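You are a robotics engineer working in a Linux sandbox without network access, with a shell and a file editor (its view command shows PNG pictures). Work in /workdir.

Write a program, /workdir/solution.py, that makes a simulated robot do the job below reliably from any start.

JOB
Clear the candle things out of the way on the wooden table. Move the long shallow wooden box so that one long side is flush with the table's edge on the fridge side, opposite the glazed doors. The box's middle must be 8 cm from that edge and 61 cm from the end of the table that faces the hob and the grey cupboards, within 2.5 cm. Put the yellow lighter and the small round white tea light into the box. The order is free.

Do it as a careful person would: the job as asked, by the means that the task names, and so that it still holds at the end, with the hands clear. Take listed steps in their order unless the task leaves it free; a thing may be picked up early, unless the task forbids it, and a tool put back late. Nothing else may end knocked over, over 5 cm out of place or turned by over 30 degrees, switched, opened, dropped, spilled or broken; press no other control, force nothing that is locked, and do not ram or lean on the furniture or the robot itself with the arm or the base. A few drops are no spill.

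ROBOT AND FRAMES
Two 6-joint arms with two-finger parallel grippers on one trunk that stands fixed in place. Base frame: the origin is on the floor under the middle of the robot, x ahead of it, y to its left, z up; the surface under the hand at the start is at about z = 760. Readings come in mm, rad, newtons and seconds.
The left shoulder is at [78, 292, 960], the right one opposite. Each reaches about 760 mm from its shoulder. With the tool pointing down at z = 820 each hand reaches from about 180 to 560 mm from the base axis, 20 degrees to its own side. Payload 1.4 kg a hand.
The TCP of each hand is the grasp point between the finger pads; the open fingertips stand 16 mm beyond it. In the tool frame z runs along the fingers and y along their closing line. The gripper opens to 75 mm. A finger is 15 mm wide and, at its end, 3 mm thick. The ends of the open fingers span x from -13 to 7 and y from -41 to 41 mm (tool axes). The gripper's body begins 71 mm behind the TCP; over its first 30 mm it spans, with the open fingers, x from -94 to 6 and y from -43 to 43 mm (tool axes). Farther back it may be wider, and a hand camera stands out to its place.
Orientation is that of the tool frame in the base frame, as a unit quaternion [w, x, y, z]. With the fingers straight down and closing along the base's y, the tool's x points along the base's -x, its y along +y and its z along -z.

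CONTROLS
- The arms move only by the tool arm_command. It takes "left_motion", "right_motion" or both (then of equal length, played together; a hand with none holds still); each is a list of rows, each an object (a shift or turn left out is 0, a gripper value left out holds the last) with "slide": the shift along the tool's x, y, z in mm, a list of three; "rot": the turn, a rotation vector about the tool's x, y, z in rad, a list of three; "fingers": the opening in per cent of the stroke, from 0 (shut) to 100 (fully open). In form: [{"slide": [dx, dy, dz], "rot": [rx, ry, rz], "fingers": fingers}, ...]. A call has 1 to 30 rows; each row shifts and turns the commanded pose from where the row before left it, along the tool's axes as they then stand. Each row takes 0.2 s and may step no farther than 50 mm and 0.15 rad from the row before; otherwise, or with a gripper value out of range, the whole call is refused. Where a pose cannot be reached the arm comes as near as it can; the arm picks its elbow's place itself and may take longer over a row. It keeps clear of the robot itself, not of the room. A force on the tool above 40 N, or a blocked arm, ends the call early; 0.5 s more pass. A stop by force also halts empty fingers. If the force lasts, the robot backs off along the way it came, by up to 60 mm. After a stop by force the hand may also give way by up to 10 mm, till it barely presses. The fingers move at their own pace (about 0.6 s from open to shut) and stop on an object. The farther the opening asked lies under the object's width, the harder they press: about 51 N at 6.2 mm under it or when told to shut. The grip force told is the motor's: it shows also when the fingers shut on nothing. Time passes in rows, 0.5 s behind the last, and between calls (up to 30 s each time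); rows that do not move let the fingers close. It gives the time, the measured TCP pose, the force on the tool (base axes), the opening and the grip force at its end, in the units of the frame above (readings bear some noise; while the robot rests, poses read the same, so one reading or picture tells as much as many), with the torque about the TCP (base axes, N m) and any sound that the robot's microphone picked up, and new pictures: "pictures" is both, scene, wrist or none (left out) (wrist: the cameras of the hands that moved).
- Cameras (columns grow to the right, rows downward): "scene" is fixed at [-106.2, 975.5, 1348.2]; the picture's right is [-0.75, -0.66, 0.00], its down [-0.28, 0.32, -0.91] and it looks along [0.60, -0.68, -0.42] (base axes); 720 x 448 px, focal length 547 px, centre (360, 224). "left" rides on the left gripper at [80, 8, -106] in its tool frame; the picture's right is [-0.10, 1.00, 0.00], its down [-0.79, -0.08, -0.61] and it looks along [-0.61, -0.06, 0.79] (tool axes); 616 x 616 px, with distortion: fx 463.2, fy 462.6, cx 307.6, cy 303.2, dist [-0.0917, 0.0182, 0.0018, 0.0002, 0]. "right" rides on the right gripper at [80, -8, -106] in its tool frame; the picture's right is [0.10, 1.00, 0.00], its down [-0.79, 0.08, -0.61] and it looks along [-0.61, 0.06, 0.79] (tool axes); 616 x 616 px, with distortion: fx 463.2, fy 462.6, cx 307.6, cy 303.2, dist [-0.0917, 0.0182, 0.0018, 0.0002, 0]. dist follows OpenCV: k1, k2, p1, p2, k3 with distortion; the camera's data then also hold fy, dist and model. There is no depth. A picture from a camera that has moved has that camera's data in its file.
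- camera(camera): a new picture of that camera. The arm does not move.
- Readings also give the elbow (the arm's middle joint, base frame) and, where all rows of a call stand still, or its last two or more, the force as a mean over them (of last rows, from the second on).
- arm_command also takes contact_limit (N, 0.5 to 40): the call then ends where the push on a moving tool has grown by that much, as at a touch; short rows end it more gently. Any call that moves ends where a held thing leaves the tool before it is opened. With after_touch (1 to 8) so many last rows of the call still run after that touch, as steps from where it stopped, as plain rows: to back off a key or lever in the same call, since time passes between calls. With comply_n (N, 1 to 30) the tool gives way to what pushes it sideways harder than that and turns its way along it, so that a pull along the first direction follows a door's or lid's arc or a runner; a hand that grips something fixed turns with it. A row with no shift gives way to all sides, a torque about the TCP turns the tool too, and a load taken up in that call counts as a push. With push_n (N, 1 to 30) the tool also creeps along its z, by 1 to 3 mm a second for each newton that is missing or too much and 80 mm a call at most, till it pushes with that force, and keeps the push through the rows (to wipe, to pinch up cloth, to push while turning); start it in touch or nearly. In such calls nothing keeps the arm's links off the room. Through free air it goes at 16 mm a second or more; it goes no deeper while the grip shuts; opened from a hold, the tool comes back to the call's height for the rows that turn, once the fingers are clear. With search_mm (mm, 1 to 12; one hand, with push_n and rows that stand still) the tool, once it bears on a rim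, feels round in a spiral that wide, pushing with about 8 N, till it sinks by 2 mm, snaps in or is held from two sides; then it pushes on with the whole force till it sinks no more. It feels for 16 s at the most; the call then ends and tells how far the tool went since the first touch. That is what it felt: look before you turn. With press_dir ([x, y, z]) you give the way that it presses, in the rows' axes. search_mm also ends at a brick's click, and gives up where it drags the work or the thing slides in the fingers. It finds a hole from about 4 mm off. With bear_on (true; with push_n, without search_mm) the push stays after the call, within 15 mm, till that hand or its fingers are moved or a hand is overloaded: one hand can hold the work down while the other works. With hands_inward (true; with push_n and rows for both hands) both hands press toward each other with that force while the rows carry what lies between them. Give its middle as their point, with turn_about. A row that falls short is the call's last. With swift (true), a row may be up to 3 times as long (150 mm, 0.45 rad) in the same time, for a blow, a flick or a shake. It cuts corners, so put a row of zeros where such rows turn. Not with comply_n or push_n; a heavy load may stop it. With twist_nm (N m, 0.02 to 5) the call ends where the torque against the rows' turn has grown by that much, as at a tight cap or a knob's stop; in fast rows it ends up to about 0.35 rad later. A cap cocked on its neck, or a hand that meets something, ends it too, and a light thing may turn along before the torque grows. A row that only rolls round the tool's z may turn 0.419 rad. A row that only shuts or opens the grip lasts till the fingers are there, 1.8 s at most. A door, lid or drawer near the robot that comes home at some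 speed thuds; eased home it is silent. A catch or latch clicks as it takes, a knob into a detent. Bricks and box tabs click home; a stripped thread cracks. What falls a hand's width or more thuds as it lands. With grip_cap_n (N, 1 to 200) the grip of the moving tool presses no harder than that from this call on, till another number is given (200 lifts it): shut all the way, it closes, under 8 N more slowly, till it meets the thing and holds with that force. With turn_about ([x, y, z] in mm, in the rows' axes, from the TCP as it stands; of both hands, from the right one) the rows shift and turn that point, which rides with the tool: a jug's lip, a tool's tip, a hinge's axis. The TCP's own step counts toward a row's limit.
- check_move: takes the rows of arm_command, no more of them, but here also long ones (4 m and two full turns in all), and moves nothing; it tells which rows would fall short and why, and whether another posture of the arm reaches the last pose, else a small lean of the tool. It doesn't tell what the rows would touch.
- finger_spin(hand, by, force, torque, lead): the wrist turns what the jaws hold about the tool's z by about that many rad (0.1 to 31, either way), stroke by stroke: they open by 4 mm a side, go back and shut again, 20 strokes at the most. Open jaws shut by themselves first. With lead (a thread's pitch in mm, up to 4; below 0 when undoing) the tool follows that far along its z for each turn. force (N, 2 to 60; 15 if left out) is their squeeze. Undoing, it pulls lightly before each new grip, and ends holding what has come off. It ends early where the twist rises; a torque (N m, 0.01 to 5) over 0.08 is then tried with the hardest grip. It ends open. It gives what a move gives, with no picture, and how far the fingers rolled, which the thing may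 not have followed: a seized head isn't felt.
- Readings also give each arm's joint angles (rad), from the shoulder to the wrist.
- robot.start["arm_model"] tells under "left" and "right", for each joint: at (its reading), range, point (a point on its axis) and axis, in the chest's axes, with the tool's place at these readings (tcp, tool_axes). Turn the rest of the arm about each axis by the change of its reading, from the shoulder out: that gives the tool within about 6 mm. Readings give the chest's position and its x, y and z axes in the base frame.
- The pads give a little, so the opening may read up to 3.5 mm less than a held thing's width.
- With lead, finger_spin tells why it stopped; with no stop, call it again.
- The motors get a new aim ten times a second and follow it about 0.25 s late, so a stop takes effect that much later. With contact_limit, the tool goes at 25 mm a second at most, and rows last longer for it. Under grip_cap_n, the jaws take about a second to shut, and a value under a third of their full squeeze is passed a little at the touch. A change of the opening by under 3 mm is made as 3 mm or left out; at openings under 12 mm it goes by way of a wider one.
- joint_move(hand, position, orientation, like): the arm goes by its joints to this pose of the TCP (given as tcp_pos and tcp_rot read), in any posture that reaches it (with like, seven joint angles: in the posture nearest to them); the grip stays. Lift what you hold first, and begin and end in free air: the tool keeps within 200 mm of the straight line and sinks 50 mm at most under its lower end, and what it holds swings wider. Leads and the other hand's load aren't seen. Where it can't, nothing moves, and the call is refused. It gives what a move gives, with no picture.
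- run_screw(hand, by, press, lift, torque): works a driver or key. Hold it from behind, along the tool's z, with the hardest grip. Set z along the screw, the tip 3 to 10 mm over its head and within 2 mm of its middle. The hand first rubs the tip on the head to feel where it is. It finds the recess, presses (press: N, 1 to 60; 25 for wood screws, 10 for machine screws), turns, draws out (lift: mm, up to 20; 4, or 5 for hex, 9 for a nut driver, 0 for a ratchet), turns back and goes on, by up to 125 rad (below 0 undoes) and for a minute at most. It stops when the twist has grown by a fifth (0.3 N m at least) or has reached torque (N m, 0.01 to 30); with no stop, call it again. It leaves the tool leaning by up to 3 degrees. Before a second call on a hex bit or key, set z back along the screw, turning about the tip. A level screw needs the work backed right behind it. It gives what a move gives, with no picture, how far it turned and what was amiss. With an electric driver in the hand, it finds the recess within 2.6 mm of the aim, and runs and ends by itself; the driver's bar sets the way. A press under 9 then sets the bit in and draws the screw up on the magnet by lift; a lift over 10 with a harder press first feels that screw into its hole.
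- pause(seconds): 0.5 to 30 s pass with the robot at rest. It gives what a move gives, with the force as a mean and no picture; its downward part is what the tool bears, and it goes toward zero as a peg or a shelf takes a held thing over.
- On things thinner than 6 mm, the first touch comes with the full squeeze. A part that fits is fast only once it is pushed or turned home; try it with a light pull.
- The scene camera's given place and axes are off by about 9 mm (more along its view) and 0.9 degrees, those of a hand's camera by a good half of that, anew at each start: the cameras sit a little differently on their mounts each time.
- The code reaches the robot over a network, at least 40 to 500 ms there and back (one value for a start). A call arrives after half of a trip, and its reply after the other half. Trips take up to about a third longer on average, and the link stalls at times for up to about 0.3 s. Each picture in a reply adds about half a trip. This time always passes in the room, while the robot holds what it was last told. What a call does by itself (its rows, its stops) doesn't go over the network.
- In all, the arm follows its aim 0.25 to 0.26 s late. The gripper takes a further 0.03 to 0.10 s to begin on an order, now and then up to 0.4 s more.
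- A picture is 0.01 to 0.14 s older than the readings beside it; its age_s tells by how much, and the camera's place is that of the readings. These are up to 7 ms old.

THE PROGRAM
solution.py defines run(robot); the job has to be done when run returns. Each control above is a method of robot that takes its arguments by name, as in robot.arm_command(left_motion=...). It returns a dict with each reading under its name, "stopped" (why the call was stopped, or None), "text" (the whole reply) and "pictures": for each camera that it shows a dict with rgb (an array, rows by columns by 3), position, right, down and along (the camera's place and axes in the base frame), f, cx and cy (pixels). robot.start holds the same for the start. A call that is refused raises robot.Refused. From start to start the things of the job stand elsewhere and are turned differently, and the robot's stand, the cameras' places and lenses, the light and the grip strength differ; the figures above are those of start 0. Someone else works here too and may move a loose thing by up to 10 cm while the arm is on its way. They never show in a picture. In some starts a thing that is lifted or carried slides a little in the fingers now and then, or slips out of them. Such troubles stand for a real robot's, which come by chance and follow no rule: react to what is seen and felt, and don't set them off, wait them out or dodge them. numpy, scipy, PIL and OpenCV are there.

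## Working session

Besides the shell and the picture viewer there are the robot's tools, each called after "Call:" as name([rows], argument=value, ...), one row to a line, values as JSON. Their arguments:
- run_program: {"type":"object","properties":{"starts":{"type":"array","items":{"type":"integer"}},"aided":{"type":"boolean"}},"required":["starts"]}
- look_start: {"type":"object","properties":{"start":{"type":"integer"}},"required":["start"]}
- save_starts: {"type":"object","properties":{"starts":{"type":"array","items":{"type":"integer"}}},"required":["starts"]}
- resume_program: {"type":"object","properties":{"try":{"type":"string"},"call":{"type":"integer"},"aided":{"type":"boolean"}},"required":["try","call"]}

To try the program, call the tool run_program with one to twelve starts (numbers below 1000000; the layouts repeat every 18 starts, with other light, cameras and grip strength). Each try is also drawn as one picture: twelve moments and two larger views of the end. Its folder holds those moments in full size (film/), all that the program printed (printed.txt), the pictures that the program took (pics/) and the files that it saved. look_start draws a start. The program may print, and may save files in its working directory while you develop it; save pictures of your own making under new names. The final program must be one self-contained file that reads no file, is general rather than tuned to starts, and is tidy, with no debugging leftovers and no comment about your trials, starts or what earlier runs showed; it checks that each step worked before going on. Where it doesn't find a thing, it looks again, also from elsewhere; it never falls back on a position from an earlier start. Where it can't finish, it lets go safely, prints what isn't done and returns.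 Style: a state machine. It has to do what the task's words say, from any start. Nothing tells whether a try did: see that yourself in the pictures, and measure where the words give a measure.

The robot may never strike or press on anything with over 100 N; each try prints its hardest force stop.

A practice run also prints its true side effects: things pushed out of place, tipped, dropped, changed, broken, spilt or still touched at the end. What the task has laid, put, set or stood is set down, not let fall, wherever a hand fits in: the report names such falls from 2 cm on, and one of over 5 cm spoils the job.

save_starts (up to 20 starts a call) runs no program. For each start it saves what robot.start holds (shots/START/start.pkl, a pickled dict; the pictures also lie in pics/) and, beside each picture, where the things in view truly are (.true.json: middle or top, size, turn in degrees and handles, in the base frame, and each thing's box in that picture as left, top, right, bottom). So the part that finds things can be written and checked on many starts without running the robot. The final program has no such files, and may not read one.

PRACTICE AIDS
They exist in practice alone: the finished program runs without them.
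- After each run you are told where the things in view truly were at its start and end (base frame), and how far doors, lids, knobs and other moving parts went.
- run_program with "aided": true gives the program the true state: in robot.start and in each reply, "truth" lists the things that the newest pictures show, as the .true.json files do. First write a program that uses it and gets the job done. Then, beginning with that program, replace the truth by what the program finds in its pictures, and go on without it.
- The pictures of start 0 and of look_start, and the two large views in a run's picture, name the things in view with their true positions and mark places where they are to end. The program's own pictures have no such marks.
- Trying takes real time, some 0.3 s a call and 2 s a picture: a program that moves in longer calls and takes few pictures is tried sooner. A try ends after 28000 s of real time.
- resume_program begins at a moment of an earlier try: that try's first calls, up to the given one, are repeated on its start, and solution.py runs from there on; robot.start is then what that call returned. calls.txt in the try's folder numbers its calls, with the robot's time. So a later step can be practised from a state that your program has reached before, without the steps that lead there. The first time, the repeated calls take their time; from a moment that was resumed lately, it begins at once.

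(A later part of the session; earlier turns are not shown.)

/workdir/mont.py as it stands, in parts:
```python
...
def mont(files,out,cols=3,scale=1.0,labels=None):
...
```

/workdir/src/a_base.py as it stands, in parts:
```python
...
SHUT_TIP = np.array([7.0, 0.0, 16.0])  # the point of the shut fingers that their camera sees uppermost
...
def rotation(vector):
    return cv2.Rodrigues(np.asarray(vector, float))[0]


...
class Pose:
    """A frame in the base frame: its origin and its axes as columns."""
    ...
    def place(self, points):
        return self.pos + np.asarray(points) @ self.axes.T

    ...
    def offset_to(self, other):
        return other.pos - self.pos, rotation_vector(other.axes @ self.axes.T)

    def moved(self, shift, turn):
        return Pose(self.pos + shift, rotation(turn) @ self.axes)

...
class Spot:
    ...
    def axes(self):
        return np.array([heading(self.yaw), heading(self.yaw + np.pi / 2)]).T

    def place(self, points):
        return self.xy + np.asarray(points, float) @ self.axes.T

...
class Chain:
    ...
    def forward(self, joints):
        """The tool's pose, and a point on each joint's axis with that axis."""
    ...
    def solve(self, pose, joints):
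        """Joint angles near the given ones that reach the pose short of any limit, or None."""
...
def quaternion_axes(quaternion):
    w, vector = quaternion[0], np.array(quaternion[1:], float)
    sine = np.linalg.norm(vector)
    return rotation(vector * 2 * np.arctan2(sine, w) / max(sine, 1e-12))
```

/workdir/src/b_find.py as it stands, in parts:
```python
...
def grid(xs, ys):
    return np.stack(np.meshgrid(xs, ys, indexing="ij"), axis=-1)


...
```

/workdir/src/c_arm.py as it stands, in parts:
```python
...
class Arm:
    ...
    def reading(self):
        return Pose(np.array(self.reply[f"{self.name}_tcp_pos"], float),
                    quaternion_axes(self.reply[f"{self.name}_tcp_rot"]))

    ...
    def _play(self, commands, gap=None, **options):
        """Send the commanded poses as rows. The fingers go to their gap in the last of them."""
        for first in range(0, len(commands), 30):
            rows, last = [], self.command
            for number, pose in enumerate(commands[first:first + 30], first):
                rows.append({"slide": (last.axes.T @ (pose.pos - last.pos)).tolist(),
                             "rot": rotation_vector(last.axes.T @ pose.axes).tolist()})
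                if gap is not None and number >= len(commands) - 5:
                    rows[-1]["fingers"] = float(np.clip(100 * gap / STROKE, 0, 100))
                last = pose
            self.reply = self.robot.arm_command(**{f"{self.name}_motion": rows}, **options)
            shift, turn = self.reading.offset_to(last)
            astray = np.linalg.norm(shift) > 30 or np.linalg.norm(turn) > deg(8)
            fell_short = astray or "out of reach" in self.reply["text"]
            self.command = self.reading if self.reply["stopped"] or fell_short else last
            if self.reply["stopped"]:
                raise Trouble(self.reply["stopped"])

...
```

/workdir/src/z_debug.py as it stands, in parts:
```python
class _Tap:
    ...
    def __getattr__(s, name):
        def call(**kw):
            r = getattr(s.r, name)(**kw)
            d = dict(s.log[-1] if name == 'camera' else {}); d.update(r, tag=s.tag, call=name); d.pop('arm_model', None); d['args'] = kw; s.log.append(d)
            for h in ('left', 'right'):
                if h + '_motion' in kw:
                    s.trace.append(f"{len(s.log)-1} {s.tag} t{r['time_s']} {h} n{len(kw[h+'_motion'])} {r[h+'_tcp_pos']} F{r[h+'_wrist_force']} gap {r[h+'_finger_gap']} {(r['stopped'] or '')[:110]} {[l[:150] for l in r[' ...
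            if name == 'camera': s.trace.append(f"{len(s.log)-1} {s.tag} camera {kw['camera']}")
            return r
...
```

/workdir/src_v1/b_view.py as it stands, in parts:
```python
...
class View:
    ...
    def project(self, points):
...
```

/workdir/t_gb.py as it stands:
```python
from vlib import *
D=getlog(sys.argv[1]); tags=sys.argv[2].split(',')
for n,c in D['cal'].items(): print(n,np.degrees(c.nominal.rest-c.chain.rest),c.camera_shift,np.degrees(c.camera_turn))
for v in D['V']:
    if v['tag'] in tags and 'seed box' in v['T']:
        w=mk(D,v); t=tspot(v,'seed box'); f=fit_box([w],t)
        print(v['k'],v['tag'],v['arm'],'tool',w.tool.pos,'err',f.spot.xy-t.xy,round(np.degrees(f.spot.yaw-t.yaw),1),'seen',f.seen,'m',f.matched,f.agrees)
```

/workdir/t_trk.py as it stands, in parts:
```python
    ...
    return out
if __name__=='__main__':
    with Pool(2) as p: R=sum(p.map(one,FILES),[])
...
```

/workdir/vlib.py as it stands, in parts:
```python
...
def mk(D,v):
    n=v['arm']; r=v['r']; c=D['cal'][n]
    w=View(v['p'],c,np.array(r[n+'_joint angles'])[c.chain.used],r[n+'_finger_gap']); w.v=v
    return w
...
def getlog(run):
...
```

```bash
cd /workdir && for s in 25 28 21; do grep -E '^(==|!!)' runs/015_start$s/trace.txt | grep -v -E 'recover|carry->|set_down->' | cut -c1-170 | head -52; echo; done
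```

```text
== survey->DECIDE call 16 box [465.3 323.7   0.1] lig [ 578.  -143.5 -138. ] tea [585. 104.   0.] goal [322.3  62.3] pots [array([673., -66.,  46.])]
== decide->GRASP_BOX call 18 left turn 0 tilt 0 [ 0. 76.]
== grasp_box->SLIDE_BOX call 38 bias [-19.4  -0.2   3.3] gap 6.7
!! SLIDE_BOX: stopped in row 1 (left hand): the force on the tool passed its limit at 42 N (the readings are from after the stop); the commanded pose is now the measured 
== look->DECIDE call 69 box [290.9  32.9  90.1] lig [ 584.  -138.4 -139.1] tea [586.5 107.    0. ]
== decide->GRASP_BOX call 70 left turn 180 tilt 0 [  0. -76.]
== grasp_box->SLIDE_BOX call 87 bias [ 15.8 -13.6   5.6] gap 6.7
== slide_box->LOOK call 97
== look->DECIDE call 101 box [327.2  58.3  89.9] lig [ 582.8 -138.7 -139.4] tea [586.5 105.5   0. ]
== decide->PICK call 102 left turn -20 tilt 21 [0. 0.]
!!    down 2.1 -3.7 0.6
== pick->CARRY call 115 bias [0.  0.  2.1] gap 36.2
== watch_box->SET_DOWN call 128 box [327.2  58.3  89.9] lig [ 582.8 -138.7 -139.4] tea [586.5 105.5   0. ]
== look->DECIDE call 142 box [327.2  57.9  89.8] lig [ 584.8 -138.2 -137.7] tea [322.5 120.5   0. ]
== decide->PICK call 143 right turn -180 tilt 27 [6. 0.]
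!!    down 11.7 -21.5 -0.1
!!    down 10.0 0.2 0.8
!! PICK: the fingers do not hold the lighter
== look->DECIDE call 175 box [326.3  57.7  89.8] lig [ 580.1 -143.7 -140.3] tea [321.  120.5   0. ]
== decide->PICK call 176 right turn -180 tilt 39 [6. 0.]
!! PICK: the lighter is no longer where it was
== look->DECIDE call 191 box [326.8  58.3  89.9] lig [ 570.  -143.2 -144. ] tea [322.5 120.5   0. ]
== decide->PICK call 192 right turn -180 tilt 18 [20.  0.]
!!    down 9.8 -16.9 0.2
!!    down 8.2 1.0 0.3
!! PICK: the fingers do not hold the lighter
== look->DECIDE call 224 box [327.   58.2  89.9] lig [ 579.  -140.1 -148.8] tea [322.5 120.5   0. ]
== decide->PICK call 225 right turn -180 tilt 21 [13.  0.]
!!    down 11.4 -16.5 -0.1
!!    down 10.0 0.5 1.0
!! PICK: the fingers do not hold the lighter
== look->DECIDE call 256 box [326.9  57.9  89.9] lig [ 577.8 -143.6 -155.1] tea [322.5 120.5   0. ]
== decide->PICK call 257 right turn -180 tilt 33 [6. 0.]
!! PICK: the lighter is no longer where it was
== look->DECIDE call 272 box [326.7  58.1  89.8] lig [ 566.2 -143.2 -155.7] tea [322.5 120.5   0. ]
== decide->PICK call 273 right turn -180 tilt 33 [20.  0.]
!! PICK: the lighter is no longer where it was
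== look->DECIDE call 291 box [326.9  58.3  90. ] tea [322.5 120.5   0. ] lig [ 541.  -137.6 -151.1]
== decide->PICK call 292 right turn -180 tilt 12 [13.  0.]
!!    down 10.0 -10.6 -1.4
!!    down 9.0 0.1 0.3
!! PICK: the fingers do not hold the lighter
== look->DECIDE call 325 box [326.6  57.6  89.8] lig [ 565.9 -143.4 -159.8] tea [322.5 120.5   0. ]
== decide->PICK call 326 right turn -180 tilt 21 [6. 0.]
!!    down 10.8 -17.3 -1.5
!!    down 9.4 1.1 0.1
!! PICK: the fingers do not hold the lighter
== look->DECIDE call 357 box [326.8  57.9  89.8] lig [ 560.4 -142.8 -160. ] tea [322.5 120.5   0. ]
== decide->FINISH call 357
!! Not done: the lighter is not in the box
== finish->END call 357
!! {'box': 2, 'troubles': 9, 'tea light': 1, 'lighter': 8} goal [322.3  62.3] box [326.8  57.9]

== survey->DECIDE call 16 box [513.1 324.2  -0.3] tea [535.5  84.5   0. ] lig [ 575.1  -84.9 -135.6] goal [333.9  98.8] pots [array([ 672., -113.,   47.]), array([653.,  
== decide->GRASP_BOX call 18 left turn 0 tilt 0 [ 0. 76.]
== grasp_box->SLIDE_BOX call 36 bias [-1.2 -1.9  2.8] gap 6.8
== slide_box->LOOK call 63
== look->DECIDE call 67 box [341.  106.5  90.2] lig [ 573.1  -77.2 -138.2] tea [537.  89.   0.]
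== decide->GRASP_BOX call 68 left turn 180 tilt 0 [  0. -76.]
== grasp_box->SLIDE_BOX call 83 bias [ -5.1 -10.1   4.5] gap 6.8
== slide_box->LOOK call 89
== look->DECIDE call 93 box [335.7  99.2  90.5] lig [ 572.1  -77.9 -138.3] tea [537.  89.   0.]
== decide->PICK call 94 left turn 16 tilt 9 [0. 0.]
!!    down 30.3 -19.4 2.8
!!    down 29.8 -1.9 2.3
!! PICK: the fingers do not hold the tea light
== look->DECIDE call 125 box [335.9  99.2  90.5] lig [ 572.7  -77.5 -138.5] tea [537.  89.   0.]
== decide->PICK call 126 left turn 36 tilt 9 [0. 0.]
!! PICK: the tea light is no longer where it was
== look->DECIDE call 140 box [336.   99.4  90.5] lig [ 572.6  -77.3 -139.1] tea [537.   87.5   0. ]
== decide->PICK call 141 left turn -14 tilt 15 [0. 0.]
!!    down 1.1 0.3 -1.1
== pick->CARRY call 157 bias [0.  0.  1.1] gap 36.5
== watch_box->SET_DOWN call 167 box [336.   99.4  90.5] lig [ 572.6  -77.3 -139.1] tea [537.   87.5   0. ]
== look->DECIDE call 180 box [336.   99.3  90.5] tea [337.5 158.    0. ] lig [ 573.   -76.6 -140.4]
== decide->PICK call 181 right turn -180 tilt 42 [13.  0.]
!! PICK: the lighter is no longer where it was
== look->DECIDE call 195 box [335.9  99.4  90.5] tea [337.5 158.    0. ] lig [ 566.8  -78.3 -138.9]
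== decide->PICK call 196 right turn -180 tilt 30 [20.  0.]
!!    down 1.8 -2.2 1.0
== pick->CARRY call 208 bias [0.  0.  1.8] gap 21.1
== watch_box->SET_DOWN call 219 box [335.9  99.4  90.5] tea [337.5 158.    0. ] lig [ 566.8  -78.3 -138.9]
== look->DECIDE call 232 box [335.7  99.2  90.5] tea [336. 158.   0.] lig [334.7  36.8  52.6]
== decide->FINISH call 232
!! Done: the box is in its place with both things in it
== finish->END call 232
!! {'box': 2, 'tea light': 3, 'troubles': 3, 'lighter': 2} goal [333.9  98.8] box [335.7  99.2]

== survey->DECIDE call 16 box [444.9 118.9  -0.2] lig [ 578.6 -177.1 -136.4] tea [508.5 -19.    0. ] goal [339.1  -4.6] pots [array([ 676., -221.,   44.]), array([ 665., 
== decide->GRASP_BOX call 18 right turn 0 tilt 12 [  0. -76.]
!! GRASP_BOX: the box is no longer where it was
== look->DECIDE call 29 box [536.1  93.5  -0.1] lig [ 576.4 -179.9 -140.1] tea [510.  -17.5   0. ]
== decide->GRASP_BOX call 30 left turn 0 tilt 0 [-45.  76.]
== grasp_box->SLIDE_BOX call 49 bias [-4.5  8.3  2.2] gap 6.6
== slide_box->LOOK call 79
== look->DECIDE call 83 box [347.2   5.2  90.1] lig [ 574.5 -182.1 -139. ] tea [510.  -17.5   0. ]
== decide->GRASP_BOX call 84 left turn 180 tilt 0 [  0. -76.]
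== grasp_box->SLIDE_BOX call 102 bias [-11.5  -4.    3.8] gap 6.6
== slide_box->LOOK call 111
== look->DECIDE call 115 box [338.4  -5.   90.3] lig [ 573.6 -182.2 -139.1] tea [508.5 -19.    0. ]
== decide->PICK call 116 right turn 32 tilt 12 [0. 0.]
!!    down 2.0 -2.6 -1.3
== pick->CARRY call 132 bias [0. 0. 2.] gap 36.4
== watch_box->SET_DOWN call 141 box [338.4  -5.   90.3] lig [ 573.6 -182.2 -139.1] tea [508.5 -19.    0. ]
== look->DECIDE call 157 box [338.5  -4.6  90.3] tea [346.5 -70.    0. ] lig [ 580.6 -180.8 -136.1]
== decide->PICK call 158 right turn -180 tilt 42 [20.  0.]
!!    down 1.8 -6.4 1.1
== pick->CARRY call 172 bias [0.  0.  1.8] gap 21.0
== watch_box->SET_DOWN call 185 box [338.5  -4.6  90.3] tea [346.5 -70.    0. ] lig [ 580.6 -180.8 -136.1]
== look->DECIDE call 198 box [338.6  -4.8  90.3] lig [343.5  38.1  51.3] tea [346.5 -70.    0. ]
== decide->FINISH call 198
!! Done: the box is in its place with both things in it
== finish->END call 198
!! {'box': 3, 'troubles': 1, 'tea light': 1, 'lighter': 1} goal [339.1  -4.6] box [338.6  -4.8]
```

```bash
cd /workdir && grep -E '^[0-9]+ pick' runs/015_start28/trace.txt | head -30 | cut -c1-200; echo; grep -E '^[0-9]+ (slide_box|recover)' runs/015_start25/trace.txt | head -28 | cut -c1-150;  echo; grep -E '^1(4[4-9]|5.|6.) pick' runs/015_start25/trace.txt | cut -c1-150; python t_gb.py 015_start25 survey,grasp_box,look | head -22 | cut -c1-110
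```

```text
95 pick t118.6 left n18 [522.5, 79.6, 898.8] F[-9.2, 4.4, -1.3] gap 64.0  []
96 pick camera left
97 pick t120.2 left n4 [539.0, 72.5, 831.2] F[-6.7, 2.5, 1.1] gap 64.0  []
98 pick t121.1 left n1 [531.0, 76.5, 817.7] F[4.1, -2.4, -0.8] gap 64.0  []
99 pick t121.9 left n1 [538.5, 74.1, 833.9] F[0.0, -0.3, 0.7] gap 64.0  []
100 pick t122.9 left n1 [536.2, 74.4, 826.6] F[9.1, -4.6, -0.6] gap 64.0  []
101 pick camera left
102 pick t124.0 left n2 [534.7, 76.7, 797.4] F[10.2, -5.5, 0.0] gap 64.0  []
103 pick t124.8 left n1 [533.0, 78.5, 796.3] F[6.2, -3.3, -0.6] gap 64.0  []
104 pick t125.6 left n1 [533.6, 78.0, 798.1] F[0.6, -2.1, -0.9] gap 64.0  []
105 pick t126.3 left n1 [538.7, 76.1, 809.3] F[-4.5, 1.8, -0.2] gap 64.0  []
106 pick t127.1 left n1 [539.5, 78.3, 808.4] F[2.5, -0.8, 0.9] gap 64.0  []
107 pick camera left
108 pick t128.0 left n1 [538.2, 78.9, 814.7] F[-5.4, 1.5, -0.4] gap 64.0  []
109 pick t128.8 left n1 [519.8, 79.8, 808.8] F[12.9, -4.7, -0.6] gap 64.0  []
110 pick t129.7 left n1 [518.0, 74.9, 812.3] F[13.9, -6.0, -2.0] gap 64.0  []
111 pick t130.5 left n1 [518.9, 74.3, 815.9] F[8.4, -3.5, -1.7] gap 64.0  []
112 pick t131.3 left n1 [521.3, 74.2, 814.2] F[-0.3, 0.0, 0.0] gap 64.0  []
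113 pick t132.1 left n1 [519.8, 75.7, 808.1] F[10.7, -5.4, -0.4] gap 64.0  []
114 pick t133.0 left n1 [521.1, 74.2, 808.0] F[-9.6, 4.0, -0.4] gap 64.0  []
115 pick t133.7 left n1 [522.1, 73.6, 808.0] F[-4.6, 1.6, 0.6] gap 64.0  []
116 pick camera left
117 pick t139.3 left n5 [522.0, 74.0, 805.6] F[-5.9, 3.5, -0.6] gap 0.0  []
127 pick t159.7 left n17 [539.6, 65.8, 897.4] F[-5.4, 3.4, -1.7] gap 63.6  []
128 pick camera left
129 pick t161.2 left n4 [540.0, 70.1, 851.7] F[0.6, -0.6, 0.1] gap 63.6  ['left hand out of reach, approached as far as the arm can: row 4 (row 4: joint 4 at its end (1 is at the shoulder); short by 1
130 pick t162.4 left n2 [531.9, 79.6, 818.7] F[-1.3, 0.4, 1.7] gap 63.6  []
131 pick t163.2 left n1 [530.9, 79.4, 818.0] F[1.0, -0.8, -0.7] gap 63.6  ["left hand out of reach, approached as far as the arm can: row 1 (row 1: the arm can't take that pose from this posture; shor
132 pick t164.0 left n1 [536.9, 75.7, 820.5] F[0.2, 1.3, -2.5] gap 63.6  []
133 pick camera left

39 slide_box t45.0 left n2 [441.7, 390.7, 783.6] F[6.7, 3.2, -0.5] gap 7.0  []
40 slide_box t46.0 left n2 [442.3, 376.6, 783.5] F[5.5, 1.3, -1.8] gap 7.0  []
41 slide_box t47.0 left n2 [439.0, 363.5, 783.6] F[5.6, 0.8, -2.4] gap 7.0  []
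42 slide_box t48.1 left n2 [434.2, 352.5, 783.9] F[10.5, -0.7, -5.2] gap 7.0  []
43 slide_box t49.1 left n2 [430.0, 337.5, 783.8] F[7.2, 1.7, -5.6] gap 7.0  []
44 slide_box t50.1 left n2 [426.7, 322.1, 784.8] F[8.6, 1.0, -6.0] gap 6.7  []
45 slide_box t51.1 left n2 [421.1, 305.8, 785.1] F[4.3, -0.7, -5.9] gap 6.7  []
46 slide_box t52.0 left n2 [419.6, 288.5, 794.5] F[2.7, 0.0, 0.2] gap 7.0  []
47 slide_box t53.0 left n2 [412.8, 267.9, 794.3] F[6.0, 0.1, 0.9] gap 7.0  []
48 slide_box t54.0 left n2 [404.6, 253.7, 793.2] F[6.6, -1.0, 6.4] gap 7.0  []
49 slide_box t55.0 left n2 [393.7, 237.8, 792.3] F[7.6, -1.3, 4.6] gap 7.0  []
50 slide_box t56.0 left n2 [381.6, 219.2, 790.9] F[4.2, 0.3, 5.7] gap 7.2  []
51 slide_box t56.9 left n2 [377.0, 203.1, 791.2] F[-6.1, 8.5, 8.6] gap 6.7  []
52 slide_box t58.1 left n3 [376.8, 177.5, 791.8] F[0.7, 6.4, 7.3] gap 7.0  []
53 slide_box t59.3 left n3 [375.6, 142.8, 791.9] F[-2.1, 6.6, 8.6] gap 6.7  []
54 slide_box t60.5 left n3 [378.1, 119.8, 791.5] F[-1.7, 8.0, 10.9] gap 7.0  []
55 slide_box t61.5 left n2 [378.9, 99.4, 791.2] F[-3.4, 10.2, 10.7] gap 7.0  []
56 slide_box t62.5 left n2 [379.5, 75.4, 790.6] F[-4.4, 11.3, 9.6] gap 7.0  []
57 slide_box t63.2 left n1 [379.7, 60.6, 790.0] F[-1.1, 8.3, 6.8] gap 7.0  []
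58 slide_box t64.0 left n1 [380.2, 55.7, 789.7] F[-3.2, 7.7, 11.7] gap 6.7  []
59 slide_box t64.8 left n1 [380.3, 56.0, 789.6] F[0.3, 4.0, 13.5] gap 6.7  []
60 slide_box t65.6 left n1 [380.1, 55.9, 789.4] F[-3.4, 9.8, 14.3] gap 6.7  []
61 slide_box t66.4 left n2 [382.4, 52.6, 785.4] F[-1.2, 1.0, 1.5] gap 19.7 stopped in row 1 (left hand): the force on the tool passed its limit at 42 
62 recover t67.6 left n2 [382.6, 51.0, 785.2] F[1.5, -0.5, -0.2] gap 39.8  []
63 recover t68.8 left n3 [380.5, 53.7, 812.2] F[0.6, 0.5, -2.5] gap 39.8  []
64 recover t70.0 left n3 [383.6, 51.0, 854.4] F[0.2, -0.3, -2.7] gap 39.8  []
65 recover t73.4 left n14 [271.7, 334.2, 1042.1] F[1.6, -0.8, 0.3] gap 0.0  []
88 slide_box t99.0 left n2 [395.7, 33.9, 785.6] F[1.7, -3.6, -0.7] gap 6.7  []

144 pick t170.5 right n11 [535.4, -177.4, 882.1] F[-4.0, -0.3, -0.8] gap 49.7  []
145 pick camera right
146 pick t171.8 right n3 [555.5, -170.2, 830.3] F[1.0, 1.0, 1.8] gap 49.7  []
147 pick t172.6 right n1 [552.2, -170.1, 827.0] F[0.1, 0.2, 0.4] gap 49.7  []
148 pick camera right
149 pick t173.7 right n2 [555.3, -161.3, 799.4] F[-7.4, -1.7, 0.2] gap 49.7  []
150 pick t174.4 right n1 [560.1, -158.6, 801.7] F[-6.7, -1.4, 1.2] gap 49.7  []
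151 pick t175.2 right n1 [570.0, -150.2, 797.4] F[-0.3, -1.7, -0.2] gap 49.7  []
152 pick t176.1 right n1 [570.0, -149.9, 795.2] F[-9.1, -2.6, 1.3] gap 49.7  []
153 pick t176.9 right n1 [569.9, -150.1, 794.7] F[-5.9, -1.1, 3.3] gap 49.7  []
154 pick t177.7 right n1 [570.3, -151.1, 794.3] F[-5.3, -2.0, 5.5] gap 49.4  []
155 pick camera right
156 pick t178.6 right n1 [569.4, -150.3, 795.2] F[-0.3, -0.4, 0.2] gap 49.7  []
157 pick t179.4 right n1 [563.0, -152.3, 795.4] F[0.3, 0.6, 0.1] gap 49.7  []
158 pick t180.2 right n1 [565.5, -152.6, 795.7] F[0.6, 0.4, -1.3] gap 49.7  []
159 pick t181.1 right n1 [570.2, -152.9, 800.4] F[9.4, 2.9, -1.6] gap 49.7  []
160 pick t182.1 right n2 [554.8, -163.9, 803.3] F[6.6, 1.8, -0.7] gap 49.7  []
161 pick t182.9 right n1 [555.5, -166.8, 803.6] F[3.4, 1.7, -3.7] gap 49.7  []
162 pick t183.7 right n1 [555.4, -166.3, 802.8] F[0.8, 1.5, 0.4] gap 49.7  []
163 pick t184.5 right n1 [557.6, -165.4, 803.0] F[1.8, -0.2, 1.6] gap 49.7  []
164 pick t185.3 right n1 [554.9, -165.8, 797.3] F[-1.8, 0.3, 1.2] gap 49.7  []
165 pick t186.1 right n1 [554.8, -165.9, 794.0] F[0.1, 0.1, 2.8] gap 49.7  []
166 pick t186.8 right n1 [557.0, -165.4, 793.8] F[-0.4, 0.6, 4.5] gap 49.7  []
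167 pick t187.6 right n1 [557.1, -164.9, 793.0] F[0.6, 0.4, 6.4] gap 49.7  []
168 pick camera right
169 pick t192.3 right n5 [561.6, -162.0, 793.4] F[-4.6, -0.5, 4.7] gap 0.0  []
left [ 0.   0.   0.  -0.8 -0.2  1.6] [ 2.7 -0.7  1.6] [ 0.4  0.  -0. ]
right [ 0.   0.   0.   1.2 -1.2  3.9] [11.2 -8.8  8.3] [ 0.1 -0.3  0. ]
2 survey right tool [ 241.9  -92.2 1023. ] err [-10.2   0.1] -0.0 seen [0 0 1 1 0 0 0 0 1 1 0 0] m [0 0 0 0 0 
4 survey right tool [ 329.  -201.9 1081.8] err [-4.   1.1] -0.0 seen [0 0 0 1 0 0 0 0 1 0 0 0] m [0 0 0 1 0 0 
6 survey right tool [ 269.9 -241.4 1048.8] err [5.2 2.7] -0.4 seen [1 1 1 0 0 1 1 1 0 0 1 1] m [0 0 0 0 0 0 0 
8 survey left tool [ 228.3  502.8 1022.6] err [-9.2 -1.9] 0.2 seen [0 0 1 1 1 1 1 1 1 1 1 1] m [0 0 1 1 1 1 1 
10 survey left tool [ 259.6  280.7 1051.3] err [-13.    0.9] -0.3 seen [1 1 1 0 1 1 1 1 0 1 1 1] m [1 1 1 0 1 
12 survey left tool [ 325.1  222.  1085.1] err [-3.  6.] 0.1 seen [0 0 1 1 0 0 0 0 1 1 0 0] m [0 0 1 1 0 0 0 0
14 survey left tool [ 240.3  188.6 1022.6] err [-8.   3.3] -0.1 seen [1 1 1 1 1 0 0 0 1 1 1 1] m [1 1 1 1 1 0 
16 survey left tool [ 235.9   48.7 1025.7] err [7.  4.2] -0.4 seen [1 1 1 1 0 0 0 0 1 1 0 0] m [1 1 1 1 0 0 0 
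20 grasp_box left tool [462.5 397.  895.9] err [-10.    2.1] -0.2 seen [0 0 1 1 1 1 1 0 0 1 0 0] m [0 0 1 1 1 
23 grasp_box left tool [445.9 402.5 842.8] err [-0.   0.6] 0.1 seen [0 0 1 0 1 1 1 1 0 0 0 0] m [0 0 0 0 1 1 1
67 look left tool [ 238.5   64.4 1023.1] err [-12.   -1.2] 0.1 seen [0 0 1 1 1 1 1 1 1 1 1 1] m [0 0 1 1 1 1 1
69 look left tool [ 331.   236.1 1079.5] err [-8.8 -0.1] 0.4 seen [0 0 0 0 1 1 1 0 0 0 0 0] m [0 0 0 0 1 1 1 0
72 grasp_box left tool [365.8  35.5 895. ] err [3.5 0.8] -1.3 seen [0 0 1 1 0 1 1 0 0 1 0 0] m [0 0 1 1 0 1 1 
74 grasp_box left tool [370.9  21.5 843.5] err [2.5 0. ] -0.8 seen [0 0 0 1 0 0 1 0 0 0 0 0] m [0 0 0 1 0 0 1 
99 look left tool [ 239.2   65.4 1024.6] err [-11.7  -0.8] -0.1 seen [1 1 1 1 1 1 1 1 1 1 1 1] m [1 1 1 1 1 1 
101 look left tool [ 331.3  235.5 1078.8] err [-7.8 -0.7] 0.6 seen [0 0 0 0 1 1 1 0 0 1 0 0] m [0 0 0 0 1 1 1 
142 look left tool [ 237.4   65.  1023.6] err [-11.6  -1.1] -0.1 seen [1 1 1 1 1 1 1 1 1 1 1 1] m [1 1 1 1 1 1
175 look left tool [ 238.7   64.7 1023.2] err [-12.6  -1.4] -0.2 seen [1 1 1 1 1 1 1 1 1 1 1 1] m [1 1 1 1 1 1
191 look left tool [ 240.    65.1 1023.6] err [-12.1  -0.8] -0.0 seen [1 1 1 1 1 1 1 1 1 1 1 1] m [1 1 1 1 1 1
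224 look left tool [ 238.3   65.1 1024. ] err [-11.8  -0.9] -0.1 seen [1 1 1 1 1 1 1 1 1 1 1 1] m [1 1 1 1 1 1
```

```bash
cd /workdir && grep -c 'out of reach' runs/015_start*/trace.txt runs/014*/trace.txt; grep -n 'out of reach' runs/015_start28/trace.txt | head -3 | cut -c1-260; cat > t_lag.py <<'E'
from vlib import *
import matplotlib; matplotlib.use('Agg'); import matplotlib.pyplot as plt
def series(run):
    D=getlog(run); L=D['L']; out={'left':[],'right':[]}
    for n in out:
        ch=D['cal'][n].nominal
        rd=lambda r: Pose(np.array(r[n+'_tcp_pos'],float),quaternion_axes(r[n+'_tcp_rot']))
        jt=lambda r: np.array(r[n+'_joint angles'])[ch.used]
        cmd=rd(L[0]); q0=jt(L[0]); ok=True
        for k,r in enumerate(L[1:],1):
            rows=r.get('args',{}).get(n+'_motion') if r['call']=='arm_command' else None
            if not rows: continue
            for w in rows: cmd=Pose(cmd.pos+cmd.axes@w['slide'],cmd.axes@rotation(w['rot']))
            if r['stopped']: cmd=rd(r); ok=True
            if 'out of reach' in r['text']: ok=False
            q=jt(r); m=ch.forward(q)[0]
            qc=ch.solve(m.moved(*rd(r).offset_to(cmd)),q)
            if qc is not None and ok: out[n].append(dict(k=k,tag=r['tag'],q=q,dq=q-q0,lag=qc-q,F=np.array(r[n+'_wrist_force']),clag=cmd.pos-rd(r).pos,pos=rd(r).pos,gap=r[n+'_finger_gap']))
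            q0=q
    return out
if __name__=='__main__':
    fig,ax=plt.subplots(4,6,figsize=(20,11))
    for i,(run,n) in enumerate([('015_start22','left'),('015_start28','left'),('015_start22','right'),('015_start27','right')]):
        S=series(run)[n]
        for j in range(6):
            ax[i,j].scatter([np.clip(np.degrees(s['dq'][j]),-4,4) for s in S],[np.degrees(s['lag'][j]) for s in S],c=['r' if s['tag'] in('slide_box',) else 'b' if s['tag'] in ('pick','grasp_box','set_down') else 'g' for s in S],s=9); ax[i,j].grid(); ax[i,j].set_title(f'{run} {n} j{j+1}')
    plt.tight_layout(); plt.savefig('x.png',dpi=75)
E
python t_lag.py
```

```text
runs/015_start21/trace.txt:1
runs/015_start22/trace.txt:1
runs/015_start23/trace.txt:0
runs/015_start24/trace.txt:0
runs/015_start25/trace.txt:0
runs/015_start26/trace.txt:0
runs/015_start27/trace.txt:0
runs/015_start28/trace.txt:4
runs/014_start18/trace.txt:0
runs/014_start19/trace.txt:0
runs/014_start20/trace.txt:0
runs/014_start21/trace.txt:8
145:129 pick t161.2 left n4 [540.0, 70.1, 851.7] F[0.6, -0.6, 0.1] gap 63.6  ['left hand out of reach, approached as far as the arm can: row 4 (row 4: joint 4 at its end (1 is at the shoulder); short by 17.0 mm and 0.017 rad)']
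147:131 pick t163.2 left n1 [530.9, 79.4, 818.0] F[1.0, -0.8, -0.7] gap 63.6  ["left hand out of reach, approached as far as the arm can: row 1 (row 1: the arm can't take that pose from this posture; short by 18.0 mm and 0.052 rad"]
151:134 recover t164.9 left n3 [537.5, 76.1, 817.3] F[-0.9, -0.1, -3.3] gap 63.6  ["left hand out of reach, approached as far as the arm can: row 1 (row 1: the arm can't take that pose from this posture; short by 12.0 mm and 0.0 rad)"]Traceback (most recent call last):
  File "/workdir/t_lag.py", line 2, in <module>
    import matplotlib; matplotlib.use('Agg'); import matplotlib.pyplot as plt
    ^^^^^^^^^^^^^^^^^
ModuleNotFoundError: No module named 'matplotlib'
```

```bash
cd /workdir && python - <<'E'
s=open('t_lag.py').read()
s=s.replace("import matplotlib; matplotlib.use('Agg'); import matplotlib.pyplot as plt\n",'''
def scat(x,y,c,title,xr,yr,W=250,H=230):
    im=np.full((H,W,3),255,np.uint8); X=lambda v:int((v-xr[0])/(xr[1]-xr[0])*(W-1)); Y=lambda v:int((yr[1]-v)/(yr[1]-yr[0])*(H-1))
    for g in range(int(np.ceil(yr[0])),int(yr[1])+1): cv2.line(im,(0,Y(g)),(W,Y(g)),(0,0,0) if g==0 else (215,215,215),1)
    cv2.line(im,(X(0),0),(X(0),H),(0,0,0),1); cv2.rectangle(im,(0,0),(W-1,H-1),(0,0,0),1)
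    for a,b,k in zip(x,y,c): cv2.circle(im,(X(a),Y(b)),2,k,-1)
    cv2.putText(im,title,(3,12),0,0.4,(0,0,0),1); return im
''')
s=s[:s.index("if __name__")]+'''if __name__=='__main__':
    R=[]
    for run,n in [('015_start23','left'),('015_start28','left'),('015_start25','left'),('015_start25','right'),('015_start27','right')]:
        S=series(run)[n]
        R.append(np.hstack([scat([np.clip(np.degrees(s['dq'][j]),-4,4) for s in S],[np.degrees(s['lag'][j]) for s in S],[(0,0,255) if s['tag'] in('slide_box',) else (255,0,0) if s['tag'] in ('pick','grasp_box','set_down') else (0,160,0) for s in S],f'{run} {n} j{j+1}',(-4.3,4.3),(-4,4)) for j in range(6)]))
    cv2.imwrite('x.png',np.vstack(R))
'''
open('t_lag.py','w').write(s)
E
python t_lag.py
```

```text
(no output)
```

View /workdir/x.png

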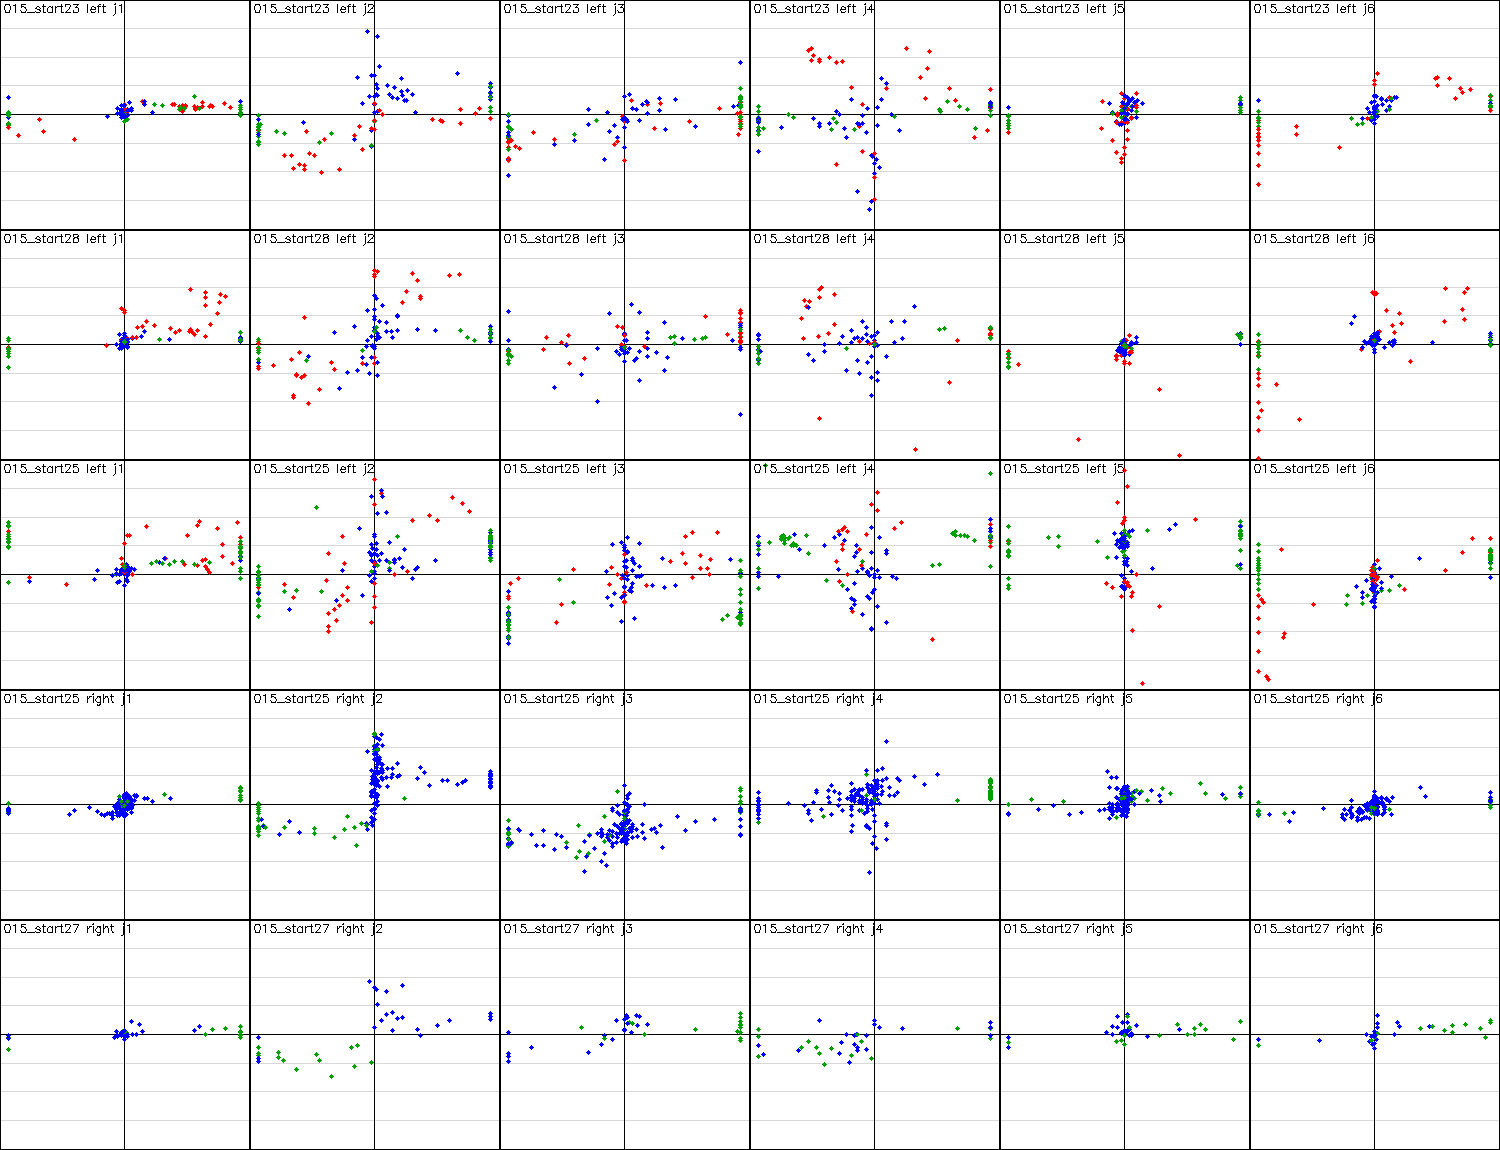

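```bash
cd /workdir && python - <<'E'
s=open('t_lag.py').read()
s=s.replace("if qc is not None and ok: out[n].append(dict(","_,P,A=ch.forward(q); tau=np.cross(A,m.pos-P)@np.array(r[n+'_wrist_force'])/1000+A@np.array(r[n+'_torque'])\n            if qc is not None and ok: out[n].append(dict(tau=tau,")
s=s[:s.index("if __name__")]+'''if __name__=='__main__':
    R=[]; sc=[1,.5,.5,2,4,4]
    col=lambda S:[(0,0,255) if s['tag'] in('slide_box',) else (255,0,0) if s['tag'] in ('pick','grasp_box','set_down') else (0,160,0) for s in S]
    for run,n in [('015_start23','left'),('015_start28','left'),('015_start25','right')]:
        S=series(run)[n]
        R.append(np.hstack([scat([np.degrees(s['lag'][j]) for s in S],[-s['tau'][j]*sc[j] for s in S],col(S),f'{run} {n} j{j+1} tau/lag',(-3,3),(-3,3),H=190) for j in range(6)]))
    for run,n in [('015_start23','left'),('015_start28','left'),('015_start25','right')]:
        S=series(run)[n]
        R.append(np.hstack([scat([np.clip(np.degrees(s['dq'][j]),-2,2) for s in S],[-s['tau'][j]*sc[j] for s in S],col(S),f'{run} {n} j{j+1} tau/dq',(-2.2,2.2),(-3,3),H=190) for j in range(6)]))
    cv2.imwrite('x.png',np.vstack(R))
'''
open('t_lag.py','w').write(s)
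E
python t_lag.py
```

```text
(no output)
```

View /workdir/x.png

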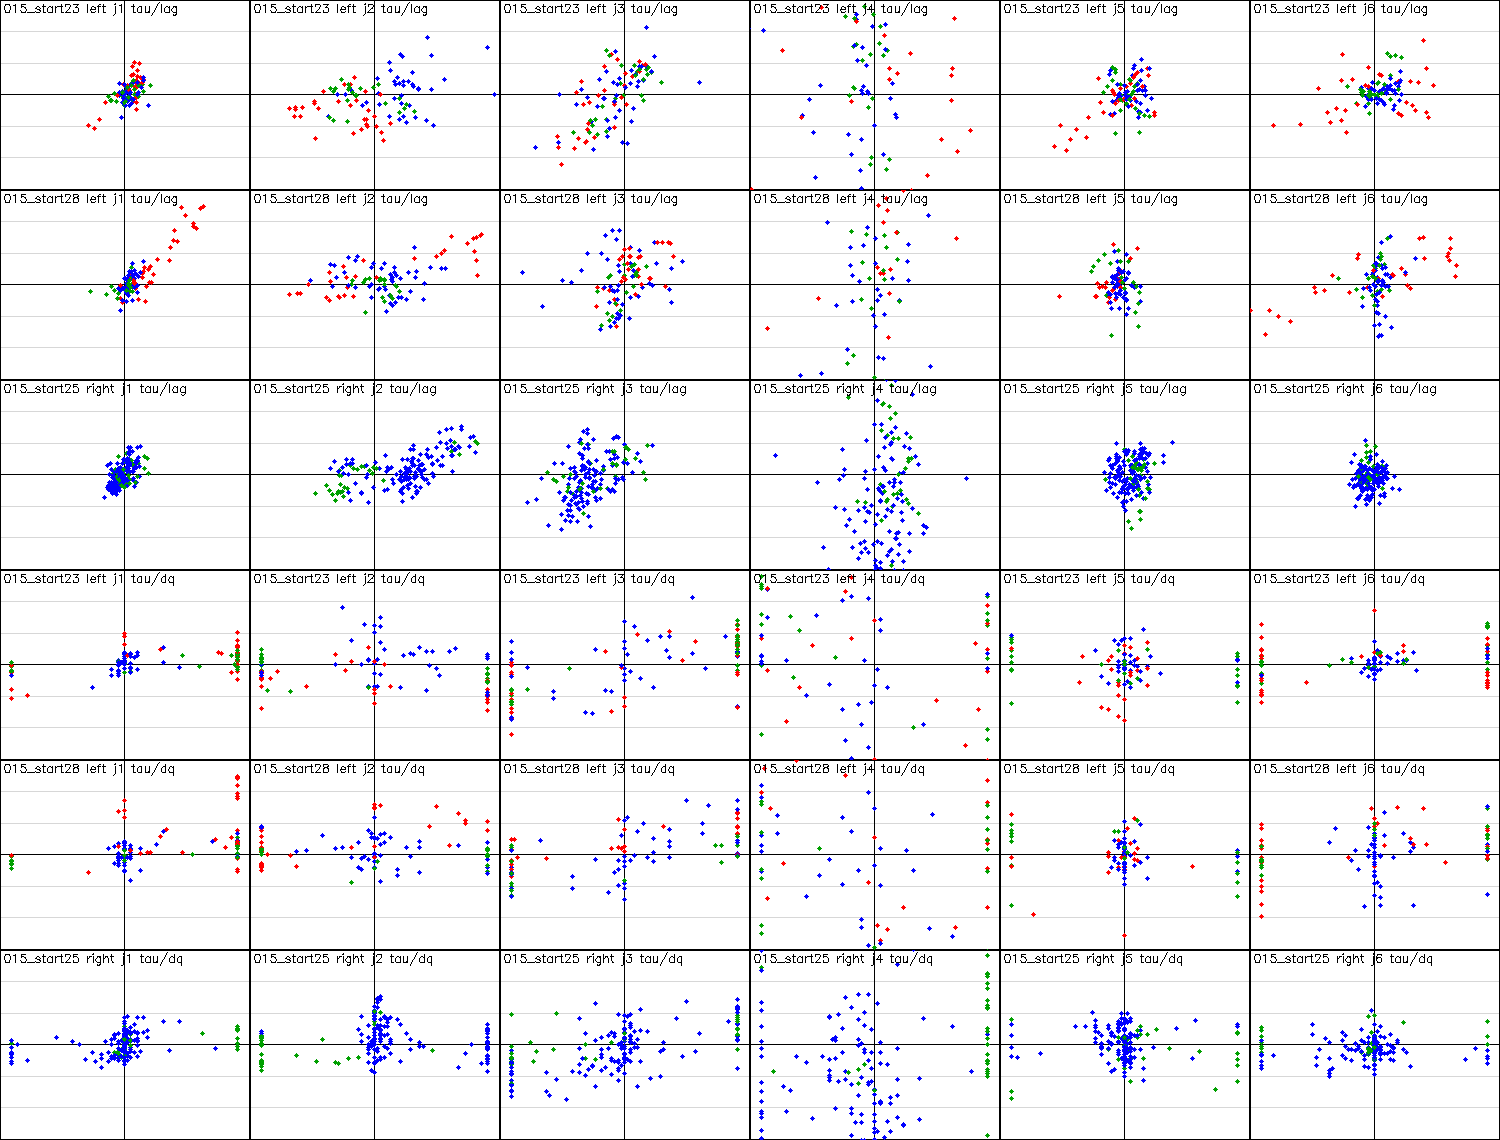

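```bash
cd /workdir && cat > t_el.py <<'E'
from vlib import *
for run in sorted(glob.glob('runs/01[45]_*')):
    run=run[5:]; D=getlog(run); L=D['L']; k=0; out=[]
    while k<len(L):
        if L[k]['tag']=='pick':
            j=k
            while j<len(L) and L[j]['tag']=='pick': j+=1
            R=[r for r in L[k:j] if r['call']=='arm_command']; n='left' if 'left_motion' in R[0]['args'] else 'right'; ch=D['cal'][n].nominal
            el=[np.array(r[n+'_joint angles'])[ch.used][2]-ch.limits[2,0] for r in R]; z=np.array([r[n+'_tcp_pos'][2] for r in R]); F=np.array([np.linalg.norm(r[n+'_wrist_force'][:2]) for r in R])
            out.append(f"{n[0]} el {min(el):.2f} n{len(R)} up {np.diff(z).max():.0f} F{F.max():.0f}")
            k=j
        else: k+=1
    print(run,' | '.join(out[:5]),' shifts',*[c.camera_shift for c in D['cal'].values()])
print(D['cal']['left'].nominal.limits)
E
python t_el.py; cat > t_tip.py <<'E'
from vlib import *
ims=[]
for a in sys.argv[1:]:
    run,n=a.split(':'); D=getlog(run); c=D['cal'][n]; sh=c.camera_shift; c.camera_shift=np.zeros(3)
    W=[mk(D,v) for v in D['V'] if v['arm']==n and v['tag']=='survey'][:5]; w=W[0]
    col,row=np.int32(w.project(w.tool.place(SHUT_TIP)))
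    for x in W: ims.append(np.ascontiguousarray(x.v['p']['rgb'][row-45:row+60,col-60:col+60,::-1]))
    b=np.max([e.tone[row-45:row+60,col-60:col+60].mean(2) for e in W],0); ims+= [np.zeros((105,120,3),np.uint8)]*(5-len(W))+[np.repeat(np.uint8(np.clip(200+80*b,0,255))[...,None],3,2)]
mont(ims,'x.png',6,1.8)
E
python t_tip.py 015_start25:right 015_start25:left 015_start24:right
```

```text
014_start18 l el 0.62 n19 up 8 F16 | r el 1.47 n13 up 4 F10  shifts [-0.2 -0.3 -0.2] [0.8 2.2 0.4]
014_start19 l el 0.54 n13 up 4 F15 | r el 1.44 n12 up 4 F10  shifts [-4.1 -1.2 -2.5] [ 4.1 -1.8  2.6]
014_start20 l el 0.69 n12 up 3 F14 | r el 1.71 n10 up 4 F6  shifts [0. 0. 0.] [ 3.2 -1.3  2. ]
014_start21 r el 0.54 n17 up 8 F16 | r el 1.67 n10 up 2 F9  shifts [2.8 2.5 1.9] [ 0.6 -1.5  0.5]
015_start21 r el 0.61 n13 up 6 F16 | r el 1.68 n11 up 6 F9  shifts [2.6 1.9 1.7] [ 0.7 -1.6  0.5]
015_start22 l el 0.60 n9 up -0 F14 | r el 1.64 n10 up 1 F8  shifts [0.8 1.3 0.5] [ 3.8 -1.4  2.4]
015_start23 l el 0.78 n9 up 0 F13 | r el 1.57 n13 up 5 F7  shifts [ 3.9 -0.1  2.4] [ 2.9 -0.8  1.8]
015_start24 r el 0.66 n12 up 5 F15 | r el 1.67 n13 up 6 F6  shifts [6.8 2.1 4.4] [2.6 4.6 1.3]
015_start25 l el 0.46 n10 up 0 F14 | r el 1.26 n22 up 5 F10 | r el 1.63 n8 up 2 F7 | r el 1.20 n22 up 4 F9 | r el 1.22 n21 up 6 F10  shifts [ 2.7 -0.7  1.6] [11.2 -8.8  8.3]
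015_start26 l el 0.38 n13 up 6 F11 | r el 1.51 n20 up 10 F9  shifts [ 1.7 -5.9  0.8] [4.  1.7 2.4]
015_start27 l el 0.64 n13 up 13 F16 | r el 1.63 n12 up 4 F8  shifts [ 0.1 -3.8 -0.1] [1.2 3.  0.6]
015_start28 l el 0.33 n19 up 16 F15 | l el 0.18 n5 up 2 F6 | l el 0.96 n13 up 2 F11 | r el 1.48 n7 up 2 F9 | r el 1.27 n9 up 0 F10  shifts [ 0.7 -3.   0.3] [-0.1 13.  -0.2]
[[-2.6  3. ]
 [-1.5  2.1]
 [ 0.   3.1]
 [-1.5  1.5]
 [ 0.   3.1]
 [-2.1  2.1]]
```

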